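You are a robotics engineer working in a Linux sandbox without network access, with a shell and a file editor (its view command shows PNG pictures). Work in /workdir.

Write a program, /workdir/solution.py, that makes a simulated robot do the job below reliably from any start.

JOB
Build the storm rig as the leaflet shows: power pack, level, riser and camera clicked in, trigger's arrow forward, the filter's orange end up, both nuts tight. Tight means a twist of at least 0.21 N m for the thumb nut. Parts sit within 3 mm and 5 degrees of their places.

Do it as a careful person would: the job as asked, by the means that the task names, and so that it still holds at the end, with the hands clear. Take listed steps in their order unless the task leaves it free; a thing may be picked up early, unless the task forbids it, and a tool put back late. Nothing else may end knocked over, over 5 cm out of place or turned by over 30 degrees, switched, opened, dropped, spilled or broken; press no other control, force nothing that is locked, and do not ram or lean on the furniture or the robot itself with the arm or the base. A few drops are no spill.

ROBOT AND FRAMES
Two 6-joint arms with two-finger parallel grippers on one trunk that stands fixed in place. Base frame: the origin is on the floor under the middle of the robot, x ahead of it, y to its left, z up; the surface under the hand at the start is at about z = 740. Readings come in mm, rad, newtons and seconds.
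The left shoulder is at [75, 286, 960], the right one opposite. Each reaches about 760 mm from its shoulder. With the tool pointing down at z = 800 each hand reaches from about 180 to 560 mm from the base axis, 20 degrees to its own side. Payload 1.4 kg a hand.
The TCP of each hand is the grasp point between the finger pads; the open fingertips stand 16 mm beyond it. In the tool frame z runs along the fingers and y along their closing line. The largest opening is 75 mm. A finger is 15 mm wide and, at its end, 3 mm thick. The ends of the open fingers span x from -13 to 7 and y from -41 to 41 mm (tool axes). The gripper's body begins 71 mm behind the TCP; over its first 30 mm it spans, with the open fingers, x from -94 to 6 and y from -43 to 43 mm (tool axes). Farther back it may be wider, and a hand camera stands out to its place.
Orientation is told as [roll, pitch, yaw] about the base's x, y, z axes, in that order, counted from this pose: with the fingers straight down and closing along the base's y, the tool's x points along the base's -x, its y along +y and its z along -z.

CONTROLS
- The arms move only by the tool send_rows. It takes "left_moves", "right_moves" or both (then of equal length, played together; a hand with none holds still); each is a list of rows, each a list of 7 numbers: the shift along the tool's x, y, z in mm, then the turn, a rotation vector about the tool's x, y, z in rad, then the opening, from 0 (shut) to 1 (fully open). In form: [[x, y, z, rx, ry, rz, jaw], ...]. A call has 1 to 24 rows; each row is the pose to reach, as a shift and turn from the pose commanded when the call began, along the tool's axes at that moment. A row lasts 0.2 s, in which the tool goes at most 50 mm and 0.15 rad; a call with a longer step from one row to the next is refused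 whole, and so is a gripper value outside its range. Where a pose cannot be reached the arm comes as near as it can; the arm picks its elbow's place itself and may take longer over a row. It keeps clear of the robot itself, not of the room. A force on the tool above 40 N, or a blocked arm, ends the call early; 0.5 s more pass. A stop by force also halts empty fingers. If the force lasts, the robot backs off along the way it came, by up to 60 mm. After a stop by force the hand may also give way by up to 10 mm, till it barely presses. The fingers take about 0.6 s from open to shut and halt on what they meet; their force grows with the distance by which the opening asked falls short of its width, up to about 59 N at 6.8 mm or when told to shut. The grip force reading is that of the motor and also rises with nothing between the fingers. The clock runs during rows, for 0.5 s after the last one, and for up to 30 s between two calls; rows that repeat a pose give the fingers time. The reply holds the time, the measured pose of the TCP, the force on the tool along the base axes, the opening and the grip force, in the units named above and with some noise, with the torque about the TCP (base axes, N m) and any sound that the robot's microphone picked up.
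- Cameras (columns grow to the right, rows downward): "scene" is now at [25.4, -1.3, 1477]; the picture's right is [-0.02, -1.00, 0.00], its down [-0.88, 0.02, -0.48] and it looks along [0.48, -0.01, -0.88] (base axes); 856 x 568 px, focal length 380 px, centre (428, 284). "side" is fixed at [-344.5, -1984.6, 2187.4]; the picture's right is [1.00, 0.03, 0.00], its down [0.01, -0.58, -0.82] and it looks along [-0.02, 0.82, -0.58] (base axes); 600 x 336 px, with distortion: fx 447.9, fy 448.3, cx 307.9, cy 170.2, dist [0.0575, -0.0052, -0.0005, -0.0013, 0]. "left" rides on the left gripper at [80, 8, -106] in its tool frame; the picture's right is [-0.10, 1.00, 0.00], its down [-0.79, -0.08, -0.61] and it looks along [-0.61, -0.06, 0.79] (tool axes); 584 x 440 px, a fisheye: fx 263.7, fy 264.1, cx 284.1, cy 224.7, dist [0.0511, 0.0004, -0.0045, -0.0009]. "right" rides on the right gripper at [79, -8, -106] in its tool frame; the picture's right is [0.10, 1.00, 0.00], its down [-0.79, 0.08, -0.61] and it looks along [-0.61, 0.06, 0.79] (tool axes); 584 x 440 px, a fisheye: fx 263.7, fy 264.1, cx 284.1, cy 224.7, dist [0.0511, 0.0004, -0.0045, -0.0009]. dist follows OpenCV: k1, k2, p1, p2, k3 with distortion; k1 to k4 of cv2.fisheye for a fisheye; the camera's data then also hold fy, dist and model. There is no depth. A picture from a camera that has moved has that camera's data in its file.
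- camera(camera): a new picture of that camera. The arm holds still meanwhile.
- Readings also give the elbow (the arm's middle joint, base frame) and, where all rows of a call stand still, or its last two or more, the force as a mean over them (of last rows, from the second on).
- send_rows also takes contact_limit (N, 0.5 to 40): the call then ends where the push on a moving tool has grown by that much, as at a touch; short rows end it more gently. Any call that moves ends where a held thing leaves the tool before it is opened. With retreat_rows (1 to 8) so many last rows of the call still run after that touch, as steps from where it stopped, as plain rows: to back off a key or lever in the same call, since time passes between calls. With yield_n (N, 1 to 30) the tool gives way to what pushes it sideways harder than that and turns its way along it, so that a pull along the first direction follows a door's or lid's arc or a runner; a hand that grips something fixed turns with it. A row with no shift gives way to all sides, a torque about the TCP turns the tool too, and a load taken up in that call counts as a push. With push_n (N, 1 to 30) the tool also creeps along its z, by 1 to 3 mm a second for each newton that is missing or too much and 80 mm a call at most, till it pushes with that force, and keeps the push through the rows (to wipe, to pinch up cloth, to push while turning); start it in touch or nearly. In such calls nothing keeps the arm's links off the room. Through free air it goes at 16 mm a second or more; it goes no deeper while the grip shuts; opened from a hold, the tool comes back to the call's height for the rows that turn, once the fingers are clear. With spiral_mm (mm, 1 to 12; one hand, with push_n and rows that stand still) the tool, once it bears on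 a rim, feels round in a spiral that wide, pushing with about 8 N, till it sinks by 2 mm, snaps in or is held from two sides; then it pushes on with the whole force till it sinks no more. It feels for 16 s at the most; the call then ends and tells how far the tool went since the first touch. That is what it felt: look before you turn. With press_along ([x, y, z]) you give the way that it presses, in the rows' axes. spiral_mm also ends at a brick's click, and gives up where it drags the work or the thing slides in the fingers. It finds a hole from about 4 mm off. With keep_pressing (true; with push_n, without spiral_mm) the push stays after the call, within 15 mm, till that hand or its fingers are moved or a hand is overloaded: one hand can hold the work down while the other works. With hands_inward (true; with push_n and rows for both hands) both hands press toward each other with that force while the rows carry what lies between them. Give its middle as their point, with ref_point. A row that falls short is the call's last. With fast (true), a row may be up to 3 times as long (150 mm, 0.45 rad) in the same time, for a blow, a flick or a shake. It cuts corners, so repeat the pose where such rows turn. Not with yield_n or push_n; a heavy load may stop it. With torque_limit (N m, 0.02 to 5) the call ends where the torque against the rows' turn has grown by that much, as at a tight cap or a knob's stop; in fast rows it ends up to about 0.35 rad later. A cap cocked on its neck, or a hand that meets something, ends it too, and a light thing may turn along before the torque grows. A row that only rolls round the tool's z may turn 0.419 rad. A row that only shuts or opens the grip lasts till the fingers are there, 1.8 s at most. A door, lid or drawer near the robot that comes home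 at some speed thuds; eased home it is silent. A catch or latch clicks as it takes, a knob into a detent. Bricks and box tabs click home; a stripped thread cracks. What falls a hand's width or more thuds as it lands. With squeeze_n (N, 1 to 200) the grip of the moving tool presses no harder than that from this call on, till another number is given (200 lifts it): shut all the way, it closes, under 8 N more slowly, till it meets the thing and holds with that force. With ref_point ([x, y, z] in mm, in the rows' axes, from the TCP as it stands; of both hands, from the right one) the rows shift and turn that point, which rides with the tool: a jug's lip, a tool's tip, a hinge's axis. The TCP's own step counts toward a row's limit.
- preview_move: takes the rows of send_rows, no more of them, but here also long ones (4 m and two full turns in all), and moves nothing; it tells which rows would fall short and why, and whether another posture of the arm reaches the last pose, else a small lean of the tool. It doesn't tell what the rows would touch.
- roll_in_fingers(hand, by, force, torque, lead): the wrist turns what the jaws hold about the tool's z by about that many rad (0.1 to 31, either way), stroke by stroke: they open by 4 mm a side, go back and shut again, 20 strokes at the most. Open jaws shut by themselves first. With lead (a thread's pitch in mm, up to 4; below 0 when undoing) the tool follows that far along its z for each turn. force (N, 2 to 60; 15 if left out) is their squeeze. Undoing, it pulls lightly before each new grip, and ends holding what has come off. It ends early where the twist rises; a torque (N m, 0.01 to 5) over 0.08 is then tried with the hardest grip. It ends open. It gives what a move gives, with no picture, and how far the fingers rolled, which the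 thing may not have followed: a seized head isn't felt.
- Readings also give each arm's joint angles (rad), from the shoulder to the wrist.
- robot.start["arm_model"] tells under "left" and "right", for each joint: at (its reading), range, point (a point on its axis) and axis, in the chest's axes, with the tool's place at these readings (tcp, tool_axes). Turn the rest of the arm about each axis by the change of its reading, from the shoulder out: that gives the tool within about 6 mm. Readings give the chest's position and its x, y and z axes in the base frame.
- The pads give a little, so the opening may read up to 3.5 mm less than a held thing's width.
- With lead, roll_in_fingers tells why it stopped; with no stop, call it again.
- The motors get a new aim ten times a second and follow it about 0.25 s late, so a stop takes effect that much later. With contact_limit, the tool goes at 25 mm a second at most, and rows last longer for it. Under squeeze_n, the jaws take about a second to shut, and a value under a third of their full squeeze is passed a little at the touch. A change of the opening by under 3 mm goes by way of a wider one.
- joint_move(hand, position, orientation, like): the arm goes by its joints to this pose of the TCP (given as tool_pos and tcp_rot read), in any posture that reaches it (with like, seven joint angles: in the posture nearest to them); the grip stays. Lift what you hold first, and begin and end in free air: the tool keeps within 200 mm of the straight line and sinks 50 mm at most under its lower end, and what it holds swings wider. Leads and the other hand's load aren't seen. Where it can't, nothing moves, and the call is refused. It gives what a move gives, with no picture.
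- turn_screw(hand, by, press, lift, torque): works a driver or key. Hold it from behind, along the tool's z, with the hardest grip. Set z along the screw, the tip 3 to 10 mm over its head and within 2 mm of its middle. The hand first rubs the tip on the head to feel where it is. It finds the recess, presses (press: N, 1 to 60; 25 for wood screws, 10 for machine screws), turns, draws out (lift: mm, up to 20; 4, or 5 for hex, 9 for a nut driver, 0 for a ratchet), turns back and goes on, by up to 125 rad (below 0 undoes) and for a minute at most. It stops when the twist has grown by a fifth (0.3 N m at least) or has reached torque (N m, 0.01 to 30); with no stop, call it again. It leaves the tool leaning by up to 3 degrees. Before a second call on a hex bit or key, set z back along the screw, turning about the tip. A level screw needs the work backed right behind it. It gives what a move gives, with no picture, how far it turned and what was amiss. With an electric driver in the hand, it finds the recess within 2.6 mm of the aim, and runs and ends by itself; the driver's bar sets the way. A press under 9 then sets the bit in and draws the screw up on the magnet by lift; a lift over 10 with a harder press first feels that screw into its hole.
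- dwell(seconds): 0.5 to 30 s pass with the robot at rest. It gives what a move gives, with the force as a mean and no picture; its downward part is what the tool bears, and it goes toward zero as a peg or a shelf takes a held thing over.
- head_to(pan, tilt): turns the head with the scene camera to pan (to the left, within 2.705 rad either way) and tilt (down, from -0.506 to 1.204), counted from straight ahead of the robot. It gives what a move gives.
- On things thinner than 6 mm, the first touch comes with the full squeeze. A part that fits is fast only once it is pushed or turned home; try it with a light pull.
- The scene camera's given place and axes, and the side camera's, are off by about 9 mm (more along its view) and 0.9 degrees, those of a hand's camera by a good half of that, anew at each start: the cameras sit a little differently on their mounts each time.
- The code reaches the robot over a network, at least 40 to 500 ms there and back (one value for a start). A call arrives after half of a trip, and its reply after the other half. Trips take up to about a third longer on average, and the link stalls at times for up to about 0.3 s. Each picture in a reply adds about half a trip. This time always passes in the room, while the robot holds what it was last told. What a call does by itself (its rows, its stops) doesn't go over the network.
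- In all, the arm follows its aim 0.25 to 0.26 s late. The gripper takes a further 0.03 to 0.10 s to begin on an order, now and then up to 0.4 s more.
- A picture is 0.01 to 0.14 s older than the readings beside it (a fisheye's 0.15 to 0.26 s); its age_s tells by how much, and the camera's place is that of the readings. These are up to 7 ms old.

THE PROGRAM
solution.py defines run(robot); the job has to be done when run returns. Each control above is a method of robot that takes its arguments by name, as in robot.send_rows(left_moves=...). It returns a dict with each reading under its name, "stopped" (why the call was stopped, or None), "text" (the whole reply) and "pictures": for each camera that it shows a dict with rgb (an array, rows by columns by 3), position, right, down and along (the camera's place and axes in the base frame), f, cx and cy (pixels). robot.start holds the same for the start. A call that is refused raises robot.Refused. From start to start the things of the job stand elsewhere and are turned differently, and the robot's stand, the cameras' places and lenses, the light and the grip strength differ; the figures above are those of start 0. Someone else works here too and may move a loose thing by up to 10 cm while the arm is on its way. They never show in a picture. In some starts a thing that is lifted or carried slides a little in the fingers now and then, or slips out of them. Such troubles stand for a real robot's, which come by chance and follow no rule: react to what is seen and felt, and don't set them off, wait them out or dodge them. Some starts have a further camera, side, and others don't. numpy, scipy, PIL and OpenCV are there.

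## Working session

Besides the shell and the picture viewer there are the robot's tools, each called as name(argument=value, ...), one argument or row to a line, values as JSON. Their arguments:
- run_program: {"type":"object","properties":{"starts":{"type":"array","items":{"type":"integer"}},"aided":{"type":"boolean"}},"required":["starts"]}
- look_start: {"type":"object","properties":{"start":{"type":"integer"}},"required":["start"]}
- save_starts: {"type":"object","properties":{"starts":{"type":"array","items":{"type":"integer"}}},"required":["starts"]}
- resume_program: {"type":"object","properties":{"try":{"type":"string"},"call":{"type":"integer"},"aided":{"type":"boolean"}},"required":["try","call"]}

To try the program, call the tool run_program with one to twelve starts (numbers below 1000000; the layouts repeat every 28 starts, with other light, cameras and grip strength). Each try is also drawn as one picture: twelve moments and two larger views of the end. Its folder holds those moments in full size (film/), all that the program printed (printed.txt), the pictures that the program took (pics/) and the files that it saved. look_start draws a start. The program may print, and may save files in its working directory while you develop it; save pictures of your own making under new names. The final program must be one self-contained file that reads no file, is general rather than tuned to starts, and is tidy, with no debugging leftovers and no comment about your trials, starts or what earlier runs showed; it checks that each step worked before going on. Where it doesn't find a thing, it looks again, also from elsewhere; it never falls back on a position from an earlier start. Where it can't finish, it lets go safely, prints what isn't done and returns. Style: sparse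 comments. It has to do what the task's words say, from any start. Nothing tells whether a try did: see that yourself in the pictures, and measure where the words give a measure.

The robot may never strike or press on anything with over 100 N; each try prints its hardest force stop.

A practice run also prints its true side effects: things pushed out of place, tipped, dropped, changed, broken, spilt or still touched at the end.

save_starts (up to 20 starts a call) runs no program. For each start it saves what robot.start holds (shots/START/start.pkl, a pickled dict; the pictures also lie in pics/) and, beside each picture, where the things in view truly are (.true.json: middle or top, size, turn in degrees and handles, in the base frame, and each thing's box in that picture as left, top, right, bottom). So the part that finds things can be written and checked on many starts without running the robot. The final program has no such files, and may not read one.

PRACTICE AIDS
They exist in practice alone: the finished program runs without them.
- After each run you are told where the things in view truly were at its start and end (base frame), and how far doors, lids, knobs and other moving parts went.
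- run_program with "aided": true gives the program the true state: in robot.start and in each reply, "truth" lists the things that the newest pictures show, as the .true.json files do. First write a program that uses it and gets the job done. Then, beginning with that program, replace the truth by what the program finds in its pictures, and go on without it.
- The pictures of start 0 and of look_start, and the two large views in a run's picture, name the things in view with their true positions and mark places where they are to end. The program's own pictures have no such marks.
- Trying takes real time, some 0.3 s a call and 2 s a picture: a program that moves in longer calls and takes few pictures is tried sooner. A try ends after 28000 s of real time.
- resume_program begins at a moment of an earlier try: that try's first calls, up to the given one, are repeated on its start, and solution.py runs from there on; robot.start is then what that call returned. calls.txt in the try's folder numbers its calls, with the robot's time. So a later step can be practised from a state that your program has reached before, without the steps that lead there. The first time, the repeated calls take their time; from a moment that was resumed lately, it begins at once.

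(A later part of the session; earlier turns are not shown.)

```bash
cd /workdir && cat src/d_view.py src/e_arm.py
```

```text
# ---------------------------------------------------------------- pictures

FAINT, PALE = 0.2, 0.7


def told_pose(picture):
    axes = np.array([picture[k] for k in ('right', 'down', 'along')]).T
    return pose(picture['position'], Rotation.from_matrix(axes).as_matrix())


def tone(rgb):
    """Colours in units of how much a surface's look may vary."""
    t = np.log(np.maximum(rgb, 0) + 0.2) @ np.float32([[0.9, 5, 0], [0.9, -5, -5], [0.9, 0, 5]])
    t[..., 1:] /= np.sqrt(1 + norm(t[..., 1:]) / 1.5)[..., None]
    return t.astype(np.float32)


def likeness(a, b):
    return np.exp(-0.5 * ((a - b) ** 2).sum(-1))


class View:
    """One picture, with its colours scaled so that the table is a neutral 1."""

    def __init__(self, picture, camera):
        self.camera = camera
        self.f = np.array([picture['f'], picture.get('fy', picture['f'])])
        self.c = np.array([picture['cx'], picture['cy']])
        self.fisheye = np.array(picture['dist']) if picture.get('model') == 'fisheye' else None
        self.raw = np.asarray(picture['rgb'], np.float32)
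        self.size = np.array(self.raw.shape[1::-1])
        self.blocked = np.zeros(self.raw.shape[:2], np.uint8)
        self.rgb = self.tones = None

    def balance(self, spots, white):
        """Divides by the table's colour at `spots`, which mostly show it. `white` serves if they are too few."""
        light = 1.0
        if len(spots) > 40:
            logs = np.log(self.sample(spots, cv2.blur(self.raw, (3, 3))) + 1)
            feature = np.c_[logs.mean(1) * 0.25, logs[:, 0] - logs[:, 1], logs[:, 2] - logs[:, 1]]
            crowd = (norm(feature[:, None] - feature) < 0.04).sum(1) * np.exp(2 * logs.min(1))
            like = norm(feature - feature[crowd.argmax()]) < 0.06
            white = np.exp(np.median(logs[like], 0))

            def terms(uv):
                x, y = ((uv - self.c) / 300).T
                return np.stack([1 + 0 * x, x, y, x * x, x * y, y * y], 1)
            A, b = terms(spots[like]), (logs[like] - np.log(white)).mean(1)
            w = np.ones(len(b))
            for _ in range(4):
                k = np.linalg.solve(A.T @ (A * w[:, None]) + np.eye(6), A.T @ (w * b))
                w = 1 / (1 + ((b - A @ k) / 0.03) ** 2)
            coarse = terms(grid(*(np.linspace(0, n, 16) for n in self.size))) @ k
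            coarse = np.clip(coarse, (A @ k).min(), (A @ k).max()).reshape(16, 16).T
            light = cv2.resize(np.exp(coarse), tuple(self.size))[..., None]
        self.rgb = (self.raw / white / light).astype(np.float32)
        self.tones = tone(cv2.GaussianBlur(self.rgb, (0, 0), 0.6))
        return white

    def block(self, X, radii):
        X = apply(inv(self.camera.T), X)
        for uv, x, r in zip(self.project(X), X, radii):
            if x[2] > r:
                cv2.circle(self.blocked, tuple(uv.astype(int).tolist()), int(r * self.f[0] / x[2]) + 3, 1, -1)

    def project(self, X):
        if self.fisheye is None:
            return self.c + self.f * X[..., :2] / np.maximum(X[..., 2:], 1)
        r = np.hypot(X[..., 0], X[..., 1]) + 1e-9
        t = np.minimum(np.arctan2(r, X[..., 2]), 1.5)
        return self.c + self.f * X[..., :2] * (t * np.polyval([*self.fisheye[::-1], 1], t * t) / r)[..., None]

    def rays(self, uv):
        m = (np.asarray(uv, float) - self.c) / self.f
        if self.fisheye is None:
            return unit(np.concatenate([m, np.ones_like(m[..., :1])], -1))
        r = t = norm(m)[..., None] + 1e-9
        for _ in range(5):
            t = r / np.polyval([*self.fisheye[::-1], 1], t * t)
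        return np.concatenate([m / r * np.sin(t), np.cos(t)], -1)

    def pixel(self, X):
        return self.project(apply(inv(self.camera.T), X))

    def sample(self, uv, image):
        flat = np.asarray(uv, np.float32).reshape(-1, 2)
        if not len(flat):
            return np.zeros(np.shape(uv)[:-1] + image.shape[2:])
        spots = np.resize(flat, (-(-len(flat) // 512), 512, 2))
        out = cv2.remap(image, spots, None, cv2.INTER_LINEAR, borderMode=cv2.BORDER_REPLICATE)
        return out.reshape(-1, *image.shape[2:])[:len(flat)].reshape(np.shape(uv)[:-1] + image.shape[2:])

    def shows(self, uv, margin=3):
        inside = ((uv > margin) & (uv < self.size - 1 - margin)).all(-1)
        if self.fisheye is not None:
            inside &= norm(uv - self.c) < 296 - margin
        return inside & (self.sample(uv, self.blocked) == 0)


def first_hits(scene, dirs, shrink=0.0, up=EZ):
    """Casts rays from the camera into a list of (shape, pose in the camera's frame)."""
    best, owner = np.full(len(dirs), np.inf), np.full(len(dirs), -1)
    colour, normal = np.tile([0.92, 0.92, 0.92, 1], (len(dirs), 1)), np.zeros((len(dirs), 3))
    for i, (shape, M) in enumerate(scene):
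        t, which, n = shape.cast(-M[:3, 3] @ M[:3, :3], dirs @ M[:3, :3], shrink)
        m = t < best
        best[m], owner[m], colour[m], normal[m] = t[m], i, shape.colours[which[m]], n[m] @ M[:3, :3].T
    shade = colour[:, 3] + (1 - colour[:, 3]) * np.maximum(normal @ up, 0)
    return best, owner, colour[:, :3] * shade[:, None], normal


def thinned(index, most):
    return index[np.unique(np.linspace(0, len(index) - 1, min(most, len(index))).astype(int))]


class Match:
    """Compares parts, a list of (shape, pose in the subject's frame), with a picture.

    M stands for the subject's pose in the camera's frame; `others` may hide it. `pale` weighs edges between light greys.
    """

    def __init__(self, view, parts, others, pale=FAINT):
        self.view, self.parts, self.others, self.pale, self.up = view, parts, others, pale, view.camera.T[2, :3]
        self.skin = np.vstack([apply(L, shape.skin) for shape, L in parts])
        self.middle = (self.skin.min(0) + self.skin.max(0)) / 2
        self.reach = norm(self.skin - self.middle).max()

    def size(self, M):
        return self.view.f[0] * self.reach / max(norm(apply(M, self.middle)), self.reach)

    def nearby(self, M, extra=0.0):
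        def cone(X, reach):
            return unit(X), np.arcsin(reach / norm(X)) if reach < norm(X) else PI
        axis, width = cone(apply(M, self.middle), self.reach)
        cones = [cone(apply(N, shape.middle), shape.reach) for shape, N in self.others]
        return [other for other, (a, w) in zip(self.others, cones) if np.arccos(min(a @ axis, 1)) < width + w + extra]

    def edges(self, M, others, most):
        """The edge points that the picture should show, with the colours to either side."""
        view, own = self.view, [(shape, M @ L) for shape, L in self.parts]
        rows = []
        for (shape, L), (_, N) in zip(self.parts, own):
            P, T, fillet, keep = shape.outline(inv(N)[:3, 3])
            rows.append(np.c_[apply(L, P), T @ L[:3, :3].T, fillet][keep])
        rows = np.vstack(rows)
        P, fillet, X = rows[:, :3], rows[:, 6], apply(M, rows[:, :3])
        uv = view.project(X)
        along = view.project(X + rows[:, 3:6] @ M[:3, :3].T) - uv
        index = thinned(np.flatnonzero(view.shows(uv) & (X[:, 2] > 5) & (norm(along) > 0.12)), 3 * most)
        scene = own + others
        index = thinned(index[first_hits(scene, unit(X[index]), 0.3)[0] > norm(X[index]) - 0.5 - 1.5 * fillet[index]], most)
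        uv, normal = uv[index], unit(along[index]) @ [[0, 1], [-1, 0]]
        aside = normal * (1.2 + 0.45 * fillet[index] * view.f[0] / norm(X[index]))[:, None]
        sides = first_hits(scene, view.rays(np.vstack([uv - aside, uv + aside])), up=self.up)
        (t0, t1), (o0, o1), (c0, c1), (n0, n1) = (np.split(x, 2) for x in sides)
        strong = norm(c1 - c0) > 0.2
        crease = ((n0 * n1).sum(1) < 0.8) | (o0 != o1) | (np.abs(np.minimum(t0, 1e4) - np.minimum(t1, 1e4)) > 8)
        real = (strong | crease) & ((o0 >= 0) & (o0 < len(own)) | (o1 >= 0) & (o1 < len(own)))
        trust = np.where(strong, 1, np.where(np.minimum(c0, c1).min(1) > 0.6, self.pale, FAINT))
        return Edges(view, P[index][real], uv[real], normal[real], (c1 - c0)[real], trust[real])

    def face(self, M, others, most):
        """Pixels that the parts should cover, their colours, and which of them nothing else hides."""
        view, own = self.view, [(shape, M @ L) for shape, L in self.parts]
        uv = np.clip(view.project(apply(M, self.skin)), -100, view.size + 100)
        lo, hi = uv.min(0) - 1, uv.max(0) + 1
        step = max(1.0, np.sqrt(np.prod(hi - lo) / (3 * most)))
        uv = grid(*(np.arange(a + step / 2, b, step) for a, b in zip(lo, hi)))
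        depth, owner, colour, _ = first_hits(own, view.rays(uv), up=self.up)
        index = thinned(np.flatnonzero(owner >= 0), most)
        free = view.shows(uv[index]) & (first_hits(others, view.rays(uv[index]))[0] > depth[index])
        return uv[index], colour[index], free

    def colours(self, M):
        """The share of the parts that is in sight, and how well its colours agree. Near the hand it may lie in shadow."""
        uv, colours, free = self.face(M, self.nearby(M), 400)
        if free.sum() < 5:
            return 0.0, 0.0
        shades = (1, 0.75, 0.5) if norm(apply(M, self.middle)) < 180 else (1,)
        shown = self.view.sample(uv[free], self.view.tones)
        return free.mean(), max(likeness(shown, tone(shade * colours[free])).mean() for shade in shades)

    def pixel_rates(self, M):
        moved = self.view.project(apply(M @ twist(np.vstack([np.zeros(6), 1e-4 * np.eye(6)])), self.middle))
        return moved[0], (moved[1:] - moved[0]).T / 1e-4

    def search(self, M, spread, turns):
        """Shifts and turns the parts' look across the picture. Gives (score, pose) for each turn."""
        view, size = self.view, self.size(M)
        centre, J = self.pixel_rates(M)
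        C = J @ spread @ J.T + np.eye(2)
        span = np.minimum(3 * np.sqrt(np.diag(C)), 110)
        step = max(np.clip(size / 22, 1, 3.5), np.sqrt(span.prod() / 350))
        shifts = grid(*(np.arange(-(s // step), s // step + 1) * step for s in span))
        far = ((shifts @ np.linalg.inv(C)) * shifts).sum(1)
        shifts, far = shifts[far < 9.5][:, None], far[far < 9.5]
        soft = cv2.GaussianBlur(view.rgb, (0, 0), 0.5 * step)
        hiders = self.hiders(M, centre, span + 1.3 * size)
        found = []
        for turn in turns:
            N = M @ pose(self.middle) @ spin(2, turn) @ pose(-self.middle)
            edges, (uv, colours, _) = self.edges(N, [], 110), self.face(N, [], 90)
            if len(edges.uv) < 6 or len(uv) < 4:
                continue
            at, across = edges.uv + shifts, (0.7 + 0.8 * step) * edges.normal
            response = np.minimum(edges.response(view.sample(at + across, soft) - view.sample(at - across, soft)), 1)
            alike = likeness(view.sample(uv + shifts, view.tones), tone(colours))
            score = 1 - 0.012 * far
            for value, where, weight in ((response, at, edges.trust), (alike, uv + shifts, np.ones(len(uv)))):
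                score = score * ((value + (0.4 - value) * view.sample(where, hiders)) @ weight) / weight.sum()
            found.append((score.max(), self.steer(N, spread, centre + shifts[score.argmax(), 0])))
        return found

    def hiders(self, M, centre, span):
        """1 at the pixels about `centre` where something lies before the parts."""
        view = self.view
        mask = np.ones(view.blocked.shape, np.float32)
        lo, hi = np.maximum(centre - span, 1).astype(int), np.minimum(centre + span, view.size - 1).astype(int)
        if (hi > lo + 1).all():
            counts = np.minimum(hi - lo, 70)
            uv = grid(*(np.linspace(a, b, n) for a, b, n in zip(lo, hi - 1, counts)))
            depth = first_hits(self.nearby(M, span.max() / view.f[0]), view.rays(uv))[0]
            hidden = (depth < norm(apply(M, self.middle)) + 0.3 * self.reach) | ~view.shows(uv, 1)
            mask[lo[1]:hi[1], lo[0]:hi[0]] = cv2.resize(np.float32(hidden.reshape(counts).T), tuple(hi - lo))
        return mask

    def steer(self, M, spread, target):
        for _ in range(3):
            centre, J = self.pixel_rates(M)
            M = M @ twist(spread @ J.T @ np.linalg.solve(J @ spread @ J.T + 0.1 * np.eye(2), target - centre))
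        return M

    def refine(self, M, prior, spread, reaches):
        """Fits the pose to the picture's edges. Gives it, the share of the edges found, and what they tell (6x6)."""
        stiff, others = np.linalg.inv(spread), self.nearby(M, 0.05)
        for reach in reaches:
            edges = self.edges(M, others, 450)
            if len(edges.uv) < 10:
                return M, 0.0, np.zeros((6, 6))
            offset, quality = edges.offsets(reach)
            length = edges.trust.sum() * min(1.0, 6 * self.size(M) / len(offset))
            weight = quality * edges.trust * min(length, 60) / edges.trust.sum() / 0.45 ** 2
            for width in np.linspace(reach, max(0.3 * reach, 0.6), 4):
                J, moved = edges.rates(M)
                miss = offset - moved
                w = weight / (1 + (miss / width) ** 2) ** 2
                info = J.T @ (J * w[:, None])
                M = M @ twist(np.linalg.solve(info + stiff, J.T @ (w * miss) + stiff @ untwist(inv(M) @ prior)))
        found, pale = (quality > 0.3) & (np.abs(miss) < 1.2), edges.trust == PALE
        share = np.average(found, weights=edges.trust ** 2)
        return M, min(share, found[pale].mean() + 0.1) if pale.mean() > 0.3 else share, info


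class Edges:
    def __init__(self, view, P, uv, normal, change, trust):
        self.view, self.P, self.uv, self.normal, self.change, self.trust = view, P, uv, normal, change, trust

    def response(self, step):
        """How well the colour steps (..., edge, 3) match the expected ones; 1 is well."""
        signed = np.einsum('...ij,ij->...i', step, unit(self.change) / (0.1 + 0.3 * norm(self.change))[:, None])
        return np.where(self.trust == 1, np.maximum(signed, 0), norm(step) / 0.25)

    def offsets(self, reach):
        """Distance along each normal to the best matching step in the picture, and its quality."""
        s = np.arange(-reach - 1.5, reach + 1.6, 0.5)
        across, side = self.uv + s[:, None, None] * self.normal, self.normal @ [[0, 1], [-1, 0]]
        profile = sum(self.view.sample(across + k * side, self.view.rgb) for k in (-1, 0, 1)) / 3
        response = self.response(profile[4:] - profile[:-4])
        a, b, c, s = response[:-2], response[1:-1], response[2:], s[3:-3]
        merit = np.where((b >= a) & (b > c), np.minimum(b, 1.2) + 0.1 * b, 0) * np.exp(-(s[:, None] / reach) ** 2)
        k, n = merit.argmax(0), np.arange(len(side))
        a, b, c = a[k, n], b[k, n], c[k, n]
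        offset = s[k] + 0.25 * np.clip((a - c) / np.minimum(a - 2 * b + c, -1e-6), -1, 1)
        return offset, np.where(merit[k, n] > 0, np.clip((b - 0.2) / 0.6, 0, 1), 0)

    def rates(self, M):
        X = apply(M, self.P)
        uv = self.view.project(X)
        grad = ((self.view.project(X + 0.1 * M[:3, :3].T[:, None]) - uv) * self.normal).sum(-1).T * 10
        return np.hstack([grad, np.cross(self.P, grad)]), ((uv - self.uv) * self.normal).sum(1)


# ---------------------------------------------------------------- arm model

LIMITS = np.array([[-2.583, 3.019], [-1.536, 2.059], [0.45, 3.054], [-1.536, 1.536], [0.15, 2.99], [-2.059, 2.059]])
UPPER_ARM, FOREARM, ELBOW_BEND, WRIST = 264.0, np.hypot(60, 245), np.arctan2(60, 245), 74.0
FLANGE = pose((44, 0, 166.4))
TOOL_DOWN = pose(R=np.diag([-1.0, 1, -1]))
FULL_OPENING = 75.0
# Sections of a finger: z, back x, front x, thickness.
FINGER = np.array([(16, -5.3, 4.5, 2.9), (2, -17.8, 4.7, 5.2), (-14, -28.2, 5.6, 7.8), (-34, -41.1, 5.0, 16.9),
                   (-52, -57.1, 5.4, 23.9), (-62, -95, 7, 25), (-76, -95, 7, 25)])


def link_frames(side, q):
    """Frames of the upper arm, forearm, wrist and tool for joint angles (..., 6)."""
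    q = np.moveaxis(q, -1, 0)
    upper = pose((60, -300 * side, 960)) @ spin(2, side * q[0]) @ pose((20, 0, 0)) @ spin(1, q[1])
    fore = upper @ pose((0, 0, UPPER_ARM)) @ spin(1, q[2])
    wrist = fore @ pose((-60, 0, 245)) @ spin(1, q[3]) @ pose((0, 0, WRIST))
    tool = wrist @ spin(0, side * q[4]) @ spin(1, q[5]) @ spin(0, -side * PI / 2) @ FLANGE
    return upper, fore, wrist, tool


def joint_angles(side, T):
    hand = T @ inv(FLANGE) @ spin(0, side * PI / 2)
    x, y, z = np.moveaxis(hand[..., :3, 3] - (60, -300 * side, 960), -1, 0)
    heading = np.arctan2(y, x)
    M = spin(2, -heading) @ hand
    pitch = np.arctan2(side * M[..., 0, 1], side * M[..., 2, 1]) % (2 * PI)
    r, z = np.hypot(x, y) - 20 - WRIST * np.sin(pitch), z - WRIST * np.cos(pitch)
    elbow = np.arccos(np.clip((r * r + z * z - UPPER_ARM ** 2 - FOREARM ** 2) / (2 * UPPER_ARM * FOREARM), -1, 1))
    shoulder = np.arctan2(r, z) - np.arctan2(FOREARM * np.sin(elbow), UPPER_ARM + FOREARM * np.cos(elbow))
    return np.stack([side * heading, shoulder, elbow + ELBOW_BEND, pitch - shoulder - elbow - ELBOW_BEND,
                     np.arccos(np.clip(M[..., 1, 1], -1, 1)), np.arctan2(side * M[..., 1, 0], -side * M[..., 1, 2])], -1)


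def joint_room(q):
    return np.minimum(q - LIMITS[:, 0], LIMITS[:, 1] - q).min(-1)


def levers(q):
    """How far the hand's weight acts from each joint, in units of 300 mm."""
    pitch = q[..., 1:4].sum(-1)
    wrist = (WRIST + 76 * np.sin(q[..., 4])) * np.sin(pitch)
    elbow = wrist + FOREARM * np.sin(q[..., 1] + q[..., 2] - ELBOW_BEND)
    roll = -76 * np.cos(q[..., 4]) * np.cos(pitch)
    return np.stack([0 * roll, elbow + UPPER_ARM * np.sin(q[..., 1]), elbow, wrist, roll, 0 * roll], -1) / 300


class Kinematics:
    """The true pose of a tool for its joint readings."""
    OFFSET, SAG, BASE, TIP, SLACK, LOAD = (slice(k, k + 6) for k in range(0, 36, 6))
    MEAN = np.r_[np.zeros(6), 0, 0, 0.02, 0.03, 0.01, 0, np.zeros(6), 2.4, 0, -2.9, np.zeros(15)]
    SPREAD = np.r_[0.01, 0.01, 0.015, 0.035, 0.03, 0.04, 0, 0.01, 0.01, 0.015, 0.02, 0,
                   9, 4, 4, 0.008, 0.008, 0.003, 2, 1.5, 2, 0.005, 0.005, 0.005, np.full(6, 0.002), np.zeros(6)]

    def __init__(self, side, values):
        self.side, self.values = side, values
        root = pose((60, -300 * side, 960))
        self.base, self.tip = root @ twist(values[..., self.BASE]) @ inv(root), twist(values[..., self.TIP])

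    def bend(self, q):
        v = self.values
        return v[..., self.OFFSET] + v[..., self.SLACK] + (v[..., self.SAG] + v[..., self.LOAD]) * levers(q)

    def frames(self, q):
        *links, tool = (self.base @ T for T in link_frames(self.side, q + self.bend(q)))
        return *links, tool @ self.tip

    def joints(self, T):
        true = joint_angles(self.side, inv(self.base) @ T @ inv(self.tip))
        return true - self.bend(true - self.bend(true - self.bend(true)))


def finger_shape(side, sections):
    rings = [[(b, 0, z), (f, 0, z), (f, side * t, z), (b, side * 0.6 * t, z)][::side] for z, b, f, t in sections]
    return Shape([prism(BLACK, low, high) for high, low in zip(rings, rings[1:])])


FINGER_TIPS = {side: finger_shape(side, FINGER[:5]) for side in (-1, 1)}
FINGER_ROOTS = {side: finger_shape(side, np.array([(-49, -58, 8, 25), (-76, -95, 10, 28)])) for side in (-1, 1)}
GRIPPER_BODY = Shape([box(BLACK, (-95, 10), 92, (-125, -62))], 20)


def fingers(shapes, opening):
    return [(shape, pose((0, side * opening / 2, 0))) for side, shape in shapes.items()]


def finger_balls():
    balls = []
    for z in (14.5, 9, 2, -6, -15, -26, -39, -53, -68):
        back, front, thick = (np.interp(-z, -FINGER[:, 0], FINGER[:, k]) for k in (1, 2, 3))
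        r, back = thick / 2, back - 3
        balls += [(x, r, z, r) for x in np.linspace(back + r, front + 1 - r, int((front - back) / (7 + r)) + 2)]
    return np.array(balls)


FINGER_BALLS = finger_balls()
# Balls (x, y, z, radius) that fill each link, in the link's frame.
HAND_BALLS = np.array([(x, y, -82, 16) for x in (-80, -55, -30, -7) for y in (-31, 0, 31)]
                      + [(-44, 0, z, 33) for z in (-105, -135, -166)]
                      + [(-82, 0, -108, 18), (5, 0, -120, 16), (30, 0, -120, 16), (55, 0, -120, 18), (88, 0, -118, 26)])
WRIST_BALLS = np.array([(-72, 0, 0, 42), (-35, 0, -25, 35), (0, 0, -74, 45)])
FOREARM_BALLS = np.array([(0, 0, 0, 55), (-50, 0, 10, 58), (-50, 0, 55, 55), (-55, 0, 100, 50), (-60, 0, 145, 46),
                          (-60, 0, 190, 44)])
UPPER_BALLS = np.array([(0, 0, z, 45) for z in range(-90, 220, 50)])


def hand_balls(opening):
    finger = FINGER_BALLS + (0, opening / 2, 0, 0)
    return np.vstack([finger, finger * (1, -1, 1, 1), HAND_BALLS])


def segment_distance(X, a, b):
    """From points (n, m, 3) to the segments from a to b, each (3) or (n, 3)."""
    a, d = np.asarray(a, float)[..., None, :], (np.asarray(b, float) - a)[..., None, :]
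    s = np.clip(((X - a) * d).sum(-1) / (d * d).sum(-1), 0, 1)
    return norm(X - a - s[..., None] * d)
```

```bash
cd /workdir && cat src/f_belief.py; sed -n 1,270p src/g_plan.py
```

```text
# ---------------------------------------------------------------- what the robot believes

class Belief:
    """A Kalman filter over the small errors of every frame: arms, cameras and things."""

    def __init__(self):
        self.frames, self.P = [], np.zeros((0, 0))

    def add(self, frame, spread):
        first = len(self.P)
        self.frames.append(frame)
        self.P = block_diag(self.P, np.diag(np.square(spread)))
        return np.arange(first, len(self.P))

    def relation(self, frame, base=None):
        """How the errors move `frame` against `base`, along the frame's own axes."""
        return adjoint(inv(frame.T)) @ (frame.jacobian() - (base.jacobian() if base else 0))

    def spread(self, frame, base=None):
        H = self.relation(frame, base)
        return H @ self.P @ H.T

    def correct(self, H, prior, shift, posterior):
        """Takes in that the quantity H, expected within `prior`, lies at `shift`, within `posterior`."""
        gain = self.P @ H.T @ np.linalg.inv(prior)
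        self.P -= gain @ (prior - posterior) @ gain.T
        self.P = (self.P + self.P.T) / 2
        change = gain @ shift
        for frame in self.frames:
            frame.nudge(change[frame.slot])

    def measure(self, H, miss, noise):
        S, N = H @ self.P @ H.T, np.diag(np.square(noise))
        self.correct(H, S + N, miss, 0 * N)

    def loosen(self, slot, spread, keep=1.0):
        """`spread` holds standard deviations, or a matrix with one column for each source of doubt."""
        keep, root = np.broadcast_to(keep, len(slot)), np.diag(spread) if np.ndim(spread) == 1 else spread
        self.P[slot] *= keep[:, None]
        self.P[:, slot] *= keep
        self.P[np.ix_(slot, slot)] += root @ root.T


class Frame:
    """A pose on a parent frame, or in the room."""

    def __init__(self, belief, local, spread, parent=None):
        self.belief, self.local, self.parent = belief, local, parent
        self.slot = belief.add(self, spread)

    @property
    def T(self):
        return self.parent.T @ self.local if self.parent else self.local

    def jacobian(self):
        J = self.parent.jacobian() if self.parent else np.zeros((6, len(self.belief.P)))
        J[:, self.slot] += adjoint(self.T)
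        return J

    def nudge(self, change):
        self.local = self.local @ twist(change)

    def reset(self, parent, local, spread):
        self.parent, self.local = parent, local
        self.belief.loosen(self.slot, spread, keep=0)

    def rides_on(self, other):
        return self is other or isinstance(self.parent, Frame) and self.parent.rides_on(other) or self.parent is other


class Thing(Frame):
    def __init__(self, belief, kind):
        super().__init__(belief, np.eye(4), np.zeros(6))
        self.kind, self.shape = kind, kind.shape
        self.known = self.examined = self.fallen = False
        self.misses, self.not_at, self.haunts, self.setbacks = 0, [], [], Counter()

    def lose(self, fallen=False):
        self.reset(None, self.T, np.zeros(6))
        self.known, self.misses = False, 0
        self.fallen |= fallen

    def doubt(self, base):
        """By how much its outside may lie off against another frame, in mm."""
        v = np.diag(self.belief.spread(self, base))
        return 1.5 * np.sqrt(v[:2].max() + (0 if self.kind.round else v[5] * self.shape.hi[:2].max() ** 2))


class Arm:
    def __init__(self, belief, name):
        self.belief, self.name, self.side = belief, name, 1 if name == 'right' else -1
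        self.kin = Kinematics(self.side, Kinematics.MEAN)
        self.slot = belief.add(self, Kinematics.SPREAD)
        self.q, self.opening, self.jaw = np.zeros(6), FULL_OPENING, FULL_OPENING
        self.held = self.grip = self.camera = None
        self.aim, self.failures, self.sure = np.eye(4), 0, True
        self.nudge(0)
        self.grasp = Frame(belief, np.eye(4), np.zeros(6), self)

    def nudge(self, change):
        self.kin = Kinematics(self.side, self.kin.values + change)
        self.T, self.rates = self.kin.frames(self.q)[3], None

    def jacobian(self):
        if self.rates is None:
            others = Kinematics(self.side, self.kin.values + 1e-5 * np.eye(len(self.slot)))
            self.rates = untwist(others.frames(self.q)[3] @ inv(self.T)).T / 1e-5
        J = np.zeros((6, len(self.belief.P)))
        J[:, self.slot] = self.rates
        return J

    def forget(self, part, keep, spread):
        change = np.zeros(len(self.slot))
        change[part] = self.kin.values[part] * (keep - 1)
        self.belief.loosen(self.slot[part], spread, keep)
        self.nudge(change)

    def read(self, told):
        """Takes a new reading of the tool's pose. The play in a joint changes as the joint turns."""
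        q = joint_angles(self.side, told)
        keep, self.q = np.exp(-np.abs(q - self.q) / 0.03), q
        self.forget(Kinematics.SLACK, keep, Kinematics.SPREAD[Kinematics.SLACK] * np.sqrt(1 - keep ** 2))

    def bear(self, mass):
        self.forget(Kinematics.LOAD, 0.0, 0.015 * mass * (Kinematics.SPREAD[Kinematics.SAG] > 0))

    def holds(self):
        width = self.grip.width
        return max(width - (4.5 if self.grip.fine else 7), 0.35) < self.opening < width + (2.5 if self.grip.fine else 8)

    def told(self, q):
        return link_frames(self.side, q)[3]


# ---------------------------------------------------------------- planning

Way = namedtuple('Way', 'cost arm grip')
Meeting = namedtuple('Meeting', 'cost give take hold T')
Ghost = namedtuple('Ghost', 'shape number')
BACK_OFF, NUT_BACK_OFF, HOVER, CRUISE, HANDS_APART = 55.0, 28.0, 10.0, 18.0, 6.0
# What it costs to set a part down and take it anew, and to pass it from hand to hand.
STAGE, PASSING = 6.0, 9.0


def open_for(grip, play=9.0):
    return min(FULL_OPENING, grip.width + 2 * play)


@lru_cache(None)
def usable_grips(kind):
    """The grips at which the hand touches the part with its pads alone."""
    def free(grip, opening, backs, least):
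        balls = hand_balls(opening)
        X = apply(backed(grip.T, np.array(backs)), balls[:, :3])
        return (kind.shape.distance(X.reshape(-1, 3)).reshape(len(backs), -1) - balls[:, 3]).min() > least
    return [g for g in kind.grips if free(g, g.width + 1, [0], 0) and free(g, open_for(g), range(0, 60, 8), 1.5)]


def distances(layout, X, r, horizon=45.0):
    """From balls at X (..., 3) to the table and to a layout: {thing: (pose, doubt)}."""
    shape, r = X.shape[:-1], np.broadcast_to(r, X.shape[:-1]).ravel()
    X = X.reshape(-1, 3)
    d = np.full(len(X), horizon)
    for thing, (T, doubt) in layout.items():
        s = thing.shape
        local = (X - T[:3, 3]) @ T[:3, :3]
        outside = np.maximum(s.lo - local, local - s.hi)
        near = np.flatnonzero(np.maximum(np.maximum(outside[:, 0], outside[:, 1]), outside[:, 2]) - r - doubt < d)
        if len(near):
            d[near] = np.minimum(d[near], s.distance(local[near]) - r[near] - doubt)
    return d.reshape(shape)


def arm_balls(arm, q, opening, load=()):
    """Places (n, m, 3) and radii of the balls that fill the hand, its load, the wrist and the forearm."""
    upper, fore, wrist, tool = arm.kin.frames(q)
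    hand = np.vstack([hand_balls(opening), np.c_[np.reshape(load, (-1, 3)), np.zeros(len(load))]])
    groups = ((tool, hand), (wrist, WRIST_BALLS), (fore, FOREARM_BALLS))
    X = np.concatenate([apply(T, B[:, :3]) for T, B in groups], 1)
    return X, np.concatenate([B[:, 3] for _, B in groups]), len(hand), (upper[:, :3, 3], fore[:, :3, 3])


def body(arm, q, opening):
    """An arm as a layout."""
    links = UPPER_BALLS, FOREARM_BALLS, WRIST_BALLS, hand_balls(opening)
    return {Ghost(Balls(balls), 0): place for balls, place in zip(links, zip(arm.kin.frames(q), (20, 20, 15, 0)))}


def clearance(arm, q, opening, layout, load=()):
    """How far the arm stays from things and from the table, and whether it keeps off the robot."""
    X, r, hand, upper_arm = arm_balls(arm, q, opening, load)
    things, table = distances(layout, X, r).min(1), (X[..., 2] - r).min(1) - TABLE
    own = [SHELF.distance(X.reshape(-1, 3)).reshape(X.shape[:2]) - r - 9,
           segment_distance(X, (-60, 0, 800), (-60, 0, 1600)) - r - 60,
           segment_distance(X[:, :hand], *upper_arm) - r[:hand] - 38]
    own += [segment_distance(X[:, :hand + 1], (60, y, 860), (60, y, 958)) - r[:hand + 1] - 72 for y in (-300, 300)]
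    return things, table, np.min([d.min(1) for d in own], 0)


def grip_costs(arm, grip, kind, T, layout, offsets, play=9.0, margin=1.0, back=BACK_OFF):
    """For each twin of a part at T: the cost of holding it by `grip`, also when it is moved by `offsets`."""
    tools = kind.twins @ grip.T
    backs = backed(tools[:, None], back * np.array([0.35, 0.7, 1]))
    carried = pose(offsets) @ tools[:, None]
    q = arm.kin.joints(T @ np.concatenate([carried, pose(offsets[0]) @ backs], 1))
    room = joint_room(q).min(1)
    costs, fit = np.full(len(tools), np.inf), np.flatnonzero(room > 0.045 * margin)
    if len(fit):
        things, table, own = (d.reshape(len(fit), -1).min(1)
                              for d in clearance(arm, q[fit].reshape(-1, 6), open_for(grip, play), layout))
        cost = grip.cost + 2 * np.clip(1 - room[fit] / 0.35, 0, 1) ** 2 + 3 * np.clip(1 - things / 14, 0, 1) ** 2
        costs[fit] = np.where(np.min([things, table, own], 0) > 5 * margin - 3.5, cost, np.inf)
    return costs


def lift_offsets(kind):
    return np.outer([0, 0.5, 1], (kind.lift + HOVER) * EZ)


def seat_offsets(kind):
    start = kind.entry + HOVER * unit(kind.entry)
    return np.array([kind.drop * EZ, (kind.drop * EZ + start) / 2, start, start + 10 * EZ])


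def pick_costs(arm, grip, kind, T, layout, margin=1.0):
    return grip_costs(arm, grip, kind, T, layout, lift_offsets(kind) @ T[:3, :3], 9.0, margin)


def seat_costs(arm, grip, kind, T, layout, margin=1.0):
    back = NUT_BACK_OFF if kind is NUT else BACK_OFF
    return grip_costs(arm, grip, kind, T, layout, seat_offsets(kind), 4.0, margin, back)


def ways(costs, arms, kind, T, layout, fine=False):
    """The cost of each (arm, grip) that works at T."""
    found = {(arm, grip): costs(arm, grip, kind, T, layout).min()
             for arm in arms for grip in usable_grips(kind) if grip.fine or not fine}
    return {key: cost for key, cost in found.items() if np.isfinite(cost)}


def padded(layout, extra):
    return {thing: (T, doubt + extra) for thing, (T, doubt) in layout.items()}


def can_pick(arms, kind, T, layout):
    """Whether a part at T can be taken with some room to spare."""
    return any(np.isfinite(pick_costs(arm, grip, kind, T, padded(layout, 7)).min())
               for grip in sorted(usable_grips(kind), key=lambda grip: grip.cost) for arm in arms)


def roomy(arm, tools, opening, layout):
    """Which of many tool poses the arm can take, and what their lack of room costs."""
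    q, balls = arm.kin.joints(tools), hand_balls(opening)
    lowest = (tools[:, 2, :3] @ balls[:, :3].T - balls[:, 3]).min(1) + tools[:, 2, 3]
    index = np.flatnonzero((joint_room(q) > 0.06) & (lowest > TABLE + 2))[:1500]
    things, table, own = clearance(arm, q[index], opening, layout)
    cost = 3 * np.clip(1 - things / 20, 0, 1) ** 2 + 2 * np.clip(1 - joint_room(q[index]) / 0.35, 0, 1) ** 2
    free = np.min([things, table, own], 0) > 2
    return index[free], cost[free]


def pinches(kind, grip, slack=1.5):
    """Whether both fingertips would bear on the part, and nothing else of the hand."""
    def gaps(T, opening):
        balls = hand_balls(opening)
        return kind.shape.distance(apply(T, balls[:, :3])) - balls[:, 3], balls
    inside, balls = gaps(grip.T, grip.width - 4)
    pads = [(inside < 0) & (balls[:, 2] > -10) & (side * balls[:, 1] > 0) for side in (-1, 1)]
    return (min(pad.sum() for pad in pads) > 2 and gaps(grip.T, grip.width + slack)[0].min() > 0
            and all(gaps(backed(grip.closing().T, back), open_for(grip))[0].min() > 2 for back in (0, 15, 35)))


@lru_cache(None)
def any_grips(kind, count=500):
    """Grips from all sides, each across one of the part's solids."""
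    shape, rng, grips = kind.shape, np.random.default_rng(0), []
    sizes = np.sort(shape.halves, 1)[:, 1:].prod(1)
    for i in rng.choice(len(sizes), 12 * count, p=sizes / sizes.sum()):
        half, axis = shape.halves[i], rng.integers(3)
        point = rng.uniform(-half, half) * (np.arange(3) != axis) * (EZ if shape.radii[i] and axis < 2 else 1)
        T = (inv(shape.to_blocks[i]) @ spin(2, rng.uniform(-PI, PI) * (shape.radii[i] > 0))
             @ pose(point, np.roll(np.eye(3), axis - 1, 0)) @ spin(2, PI * rng.integers(2)) @ spin(1, rng.uniform(-PI, PI)))
        grip = Grip(backed(T, 8), 2 * half[axis], False, 4 + (0.01 + 0.2 * kind.mass) * norm(T[:3, 3] - shape.middle))
        if len(grips) < count and grip.width < 68 and pinches(kind, grip):
            grips.append(grip)
    return grips


def varied_grips(kind, count, rng, skew):
    """Random variants of a part's grips, not yet checked."""
    bases = usable_grips(kind) + any_grips(kind)
    picks, wobble = rng.integers(len(bases), size=count), rng.uniform(-1, 1, (count, 5)) * rng.uniform(size=(count, 1)) ** 0.5
    tools = np.array([grip.T for grip in bases])[picks] @ pose(8 * EZ + wobble[:, :2] @ [(6, 0, 0), (0, 0, 4)])
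    tools = backed(rng.choice(kind.twins, count) @ tools @ spin(1, 0.35 * wobble[:, 2]), 8)
    return [Grip(T, base.width, False, max(4, base.cost) + 0.7 * abs(x) + 1.5 * skew * np.hypot(a, b),
                 (skew * a * (0.5 if base.width < 5 else 0.15), 0, skew * b * 0.2))
            for T, base, (x, _, _, a, b) in zip(tools, map(bases.__getitem__, picks), wobble)]


def headroom(kind, grips, rests):
    """(rests, grips): how far the open hand stays off the table when the part lies in each of these rests."""
    balls, ups = hand_balls(0), (np.array(rests)[:, None] @ kind.twins)[..., 2, :]
    rooms = []
    for grip in grips:
        up = ups @ grip.T
        lowest = (up[..., :3] @ balls[:, :3].T - balls[:, 3]).min(-1) + up[..., 3] - np.abs(up[..., 1]) * open_for(grip) / 2
        rooms.append(np.where(up[..., 2] < -0.2, lowest, -np.inf).max(1))
    return np.reshape(rooms, (-1, len(ups))).T


@lru_cache(None)
def righting(kind):
    """For each rest: what it costs to get the part from there into a fine grip, and the grips that lead on."""
    costs = np.array([0 if rest[2, 2] > 0.99 or kind is POST else np.inf for rest in kind.rests])
    grips, links = varied_grips(kind, 25000, np.random.default_rng(0), 0), [[] for _ in costs]
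    rooms = headroom(kind, grips, kind.rests)
    for cost in (STAGE, 2 * STAGE):
        onward = np.minimum(rooms, rooms[costs < cost].max(0, initial=-np.inf))
        for rest in np.flatnonzero(np.isinf(costs)):
            fit = [replace(g, cost=g.cost + 3 * max(1 - room / 12, 0) ** 2) for g, room in zip(grips, onward[rest]) if room > 2.5]
            links[rest] = list(itertools.islice((g for g in sorted(fit, key=lambda g: g.cost) if pinches(kind, g)), 24))
            costs[rest] = cost if len(links[rest]) > 3 else np.inf
    return costs, links


def cost_to_go(kind, grips):
    """What it will cost to get from each of these grips to a fine one, by way of the table."""
    return STAGE + np.where(headroom(kind, grips, kind.rests) > 2.5, righting(kind)[0][:, None], np.inf).min(0, initial=PASSING)


def odd_ways(arms, kind, T, layout, rng):
    """Like `ways`, with grips from any side and a little askew, for a part that is hard to get at."""
    links = [replace(grip, T=twin @ grip.T) for grips in righting(kind)[1] for grip in grips for twin in kind.twins]
    grips, found = links + varied_grips(kind, 20000, rng, 1), {}
    skews = pose(8 * EZ) @ twist([(0, 0, 0, *grip.skew) for grip in grips]) @ pose(-8 * EZ)
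    tools = T @ np.array([grip.T for grip in grips]) @ skews
    for arm in arms:
        index, cost = roomy(arm, tools, min(open_for(grip) for grip in kind.grips), layout)
        fit = [grips[i] for i in index]
        cost += [grip.cost for grip in fit]
        for order in (cost + cost_to_go(kind, fit), cost + 6 * tools[index, 2, 2] ** 2):
            for grip in itertools.islice((fit[i] for i in np.argsort(order) if pinches(kind, fit[i])), 30):
                found[arm, grip] = pick_costs(arm, grip.closing(), kind, T, layout).min()
    return {key: cost for key, cost in found.items() if np.isfinite(cost)}


def best_way(first, second):
    both = [Way(first[key] + second[key], *key) for key in first if key in second]
    return min(both, key=lambda way: way.cost, default=None)


def reach_costs(kind, keys, poses, offsets):
    """A quick bound from reach alone: the cost (poses, keys) of each (arm, grip)."""
    costs = np.empty((len(poses), len(keys)))
    for i, (arm, grip) in enumerate(keys):
        tools = pose(offsets[[0, -1]])[:, None] @ kind.twins[::2 if kind.round else 1] @ grip.T
        room = joint_room(arm.kin.joints(poses[:, None, None] @ tools)).min(1).max(1)
        costs[:, i] = np.where(room > 0.05, grip.cost + 2 * np.clip(1 - room / 0.35, 0, 1) ** 2, np.inf)
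    return costs


def without(layout, *things):
    return {t: place for t, place in layout.items() if isinstance(t, Ghost) or not any(map(t.rides_on, things))}


def footprint(shape, rest=np.eye(4)):
    points = apply(rest, shape.skin) * (1, 1, 0)
    return points[np.unique(np.round(points / 16), axis=0, return_index=True)[1]]


def flat_distances(layout, X):
    """From points to the outlines of things, as seen from above."""
    d = np.full(X.shape[:-1], np.inf)
    for thing, (T, doubt) in layout.items():
        x, y, _ = T[:3, np.abs(T[2, :3]).argmin()]
        axes = spin(2, np.arctan2(y, x))[:3, :2]
        own, local = apply(T, thing.shape.skin) @ axes, X @ axes
        outside = np.maximum(own.min(0) - local, local - own.max(0))
        d = np.minimum(d, norm(np.maximum(outside, 0)) + np.minimum(outside.max(-1), 0) - doubt)
    return d


def fall_risk(X, layout, table):
    """How badly a part would land if it slipped at these points."""
    beyond = np.maximum(table[0] - X[..., :2], X[..., :2] - table[1]).max(-1)
    return (X[..., 2] - TABLE) / 50 + 3 * (flat_distances(layout, X) < 15) + np.clip(12 + beyond / 5, 0, 25)


def free_spots(kind, rest, layout, table, rng, count=250):
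    """Poses on the table with room around them, and how much."""
    x, y = rng.uniform(np.maximum(table[0], (200, -800)), np.minimum(table[1], (620, 800)), (int(count * (8 + kind.shape.reach / 5)), 2)).T
    poses = standing(x, y, rng.uniform(-PI, PI, len(x)))
    X = apply(poses, footprint(kind.shape, rest))
    inside = np.minimum(X[..., :2] - table[0], table[1] - X[..., :2]).min((1, 2))
    room = np.minimum(flat_distances(layout, X).min(1), np.minimum(inside, X[..., 0].min(1) - 190) + 5)
    keep = np.flatnonzero(room > 15)[:count]
    return poses[keep] @ rest, room[keep]


def stopover(kind, first, second, layout, later, table, rng, rest=np.eye(4)):
    """A spot that one of the `first` ways can serve, and one of the `second` can take from with `later` in place."""
    def fitting(found):
        rooms = headroom(kind, [grip for _, grip in found], [rest])[0]
        return sorted((key for key, room in zip(found, rooms) if room > 2), key=found.get)[:14]
```

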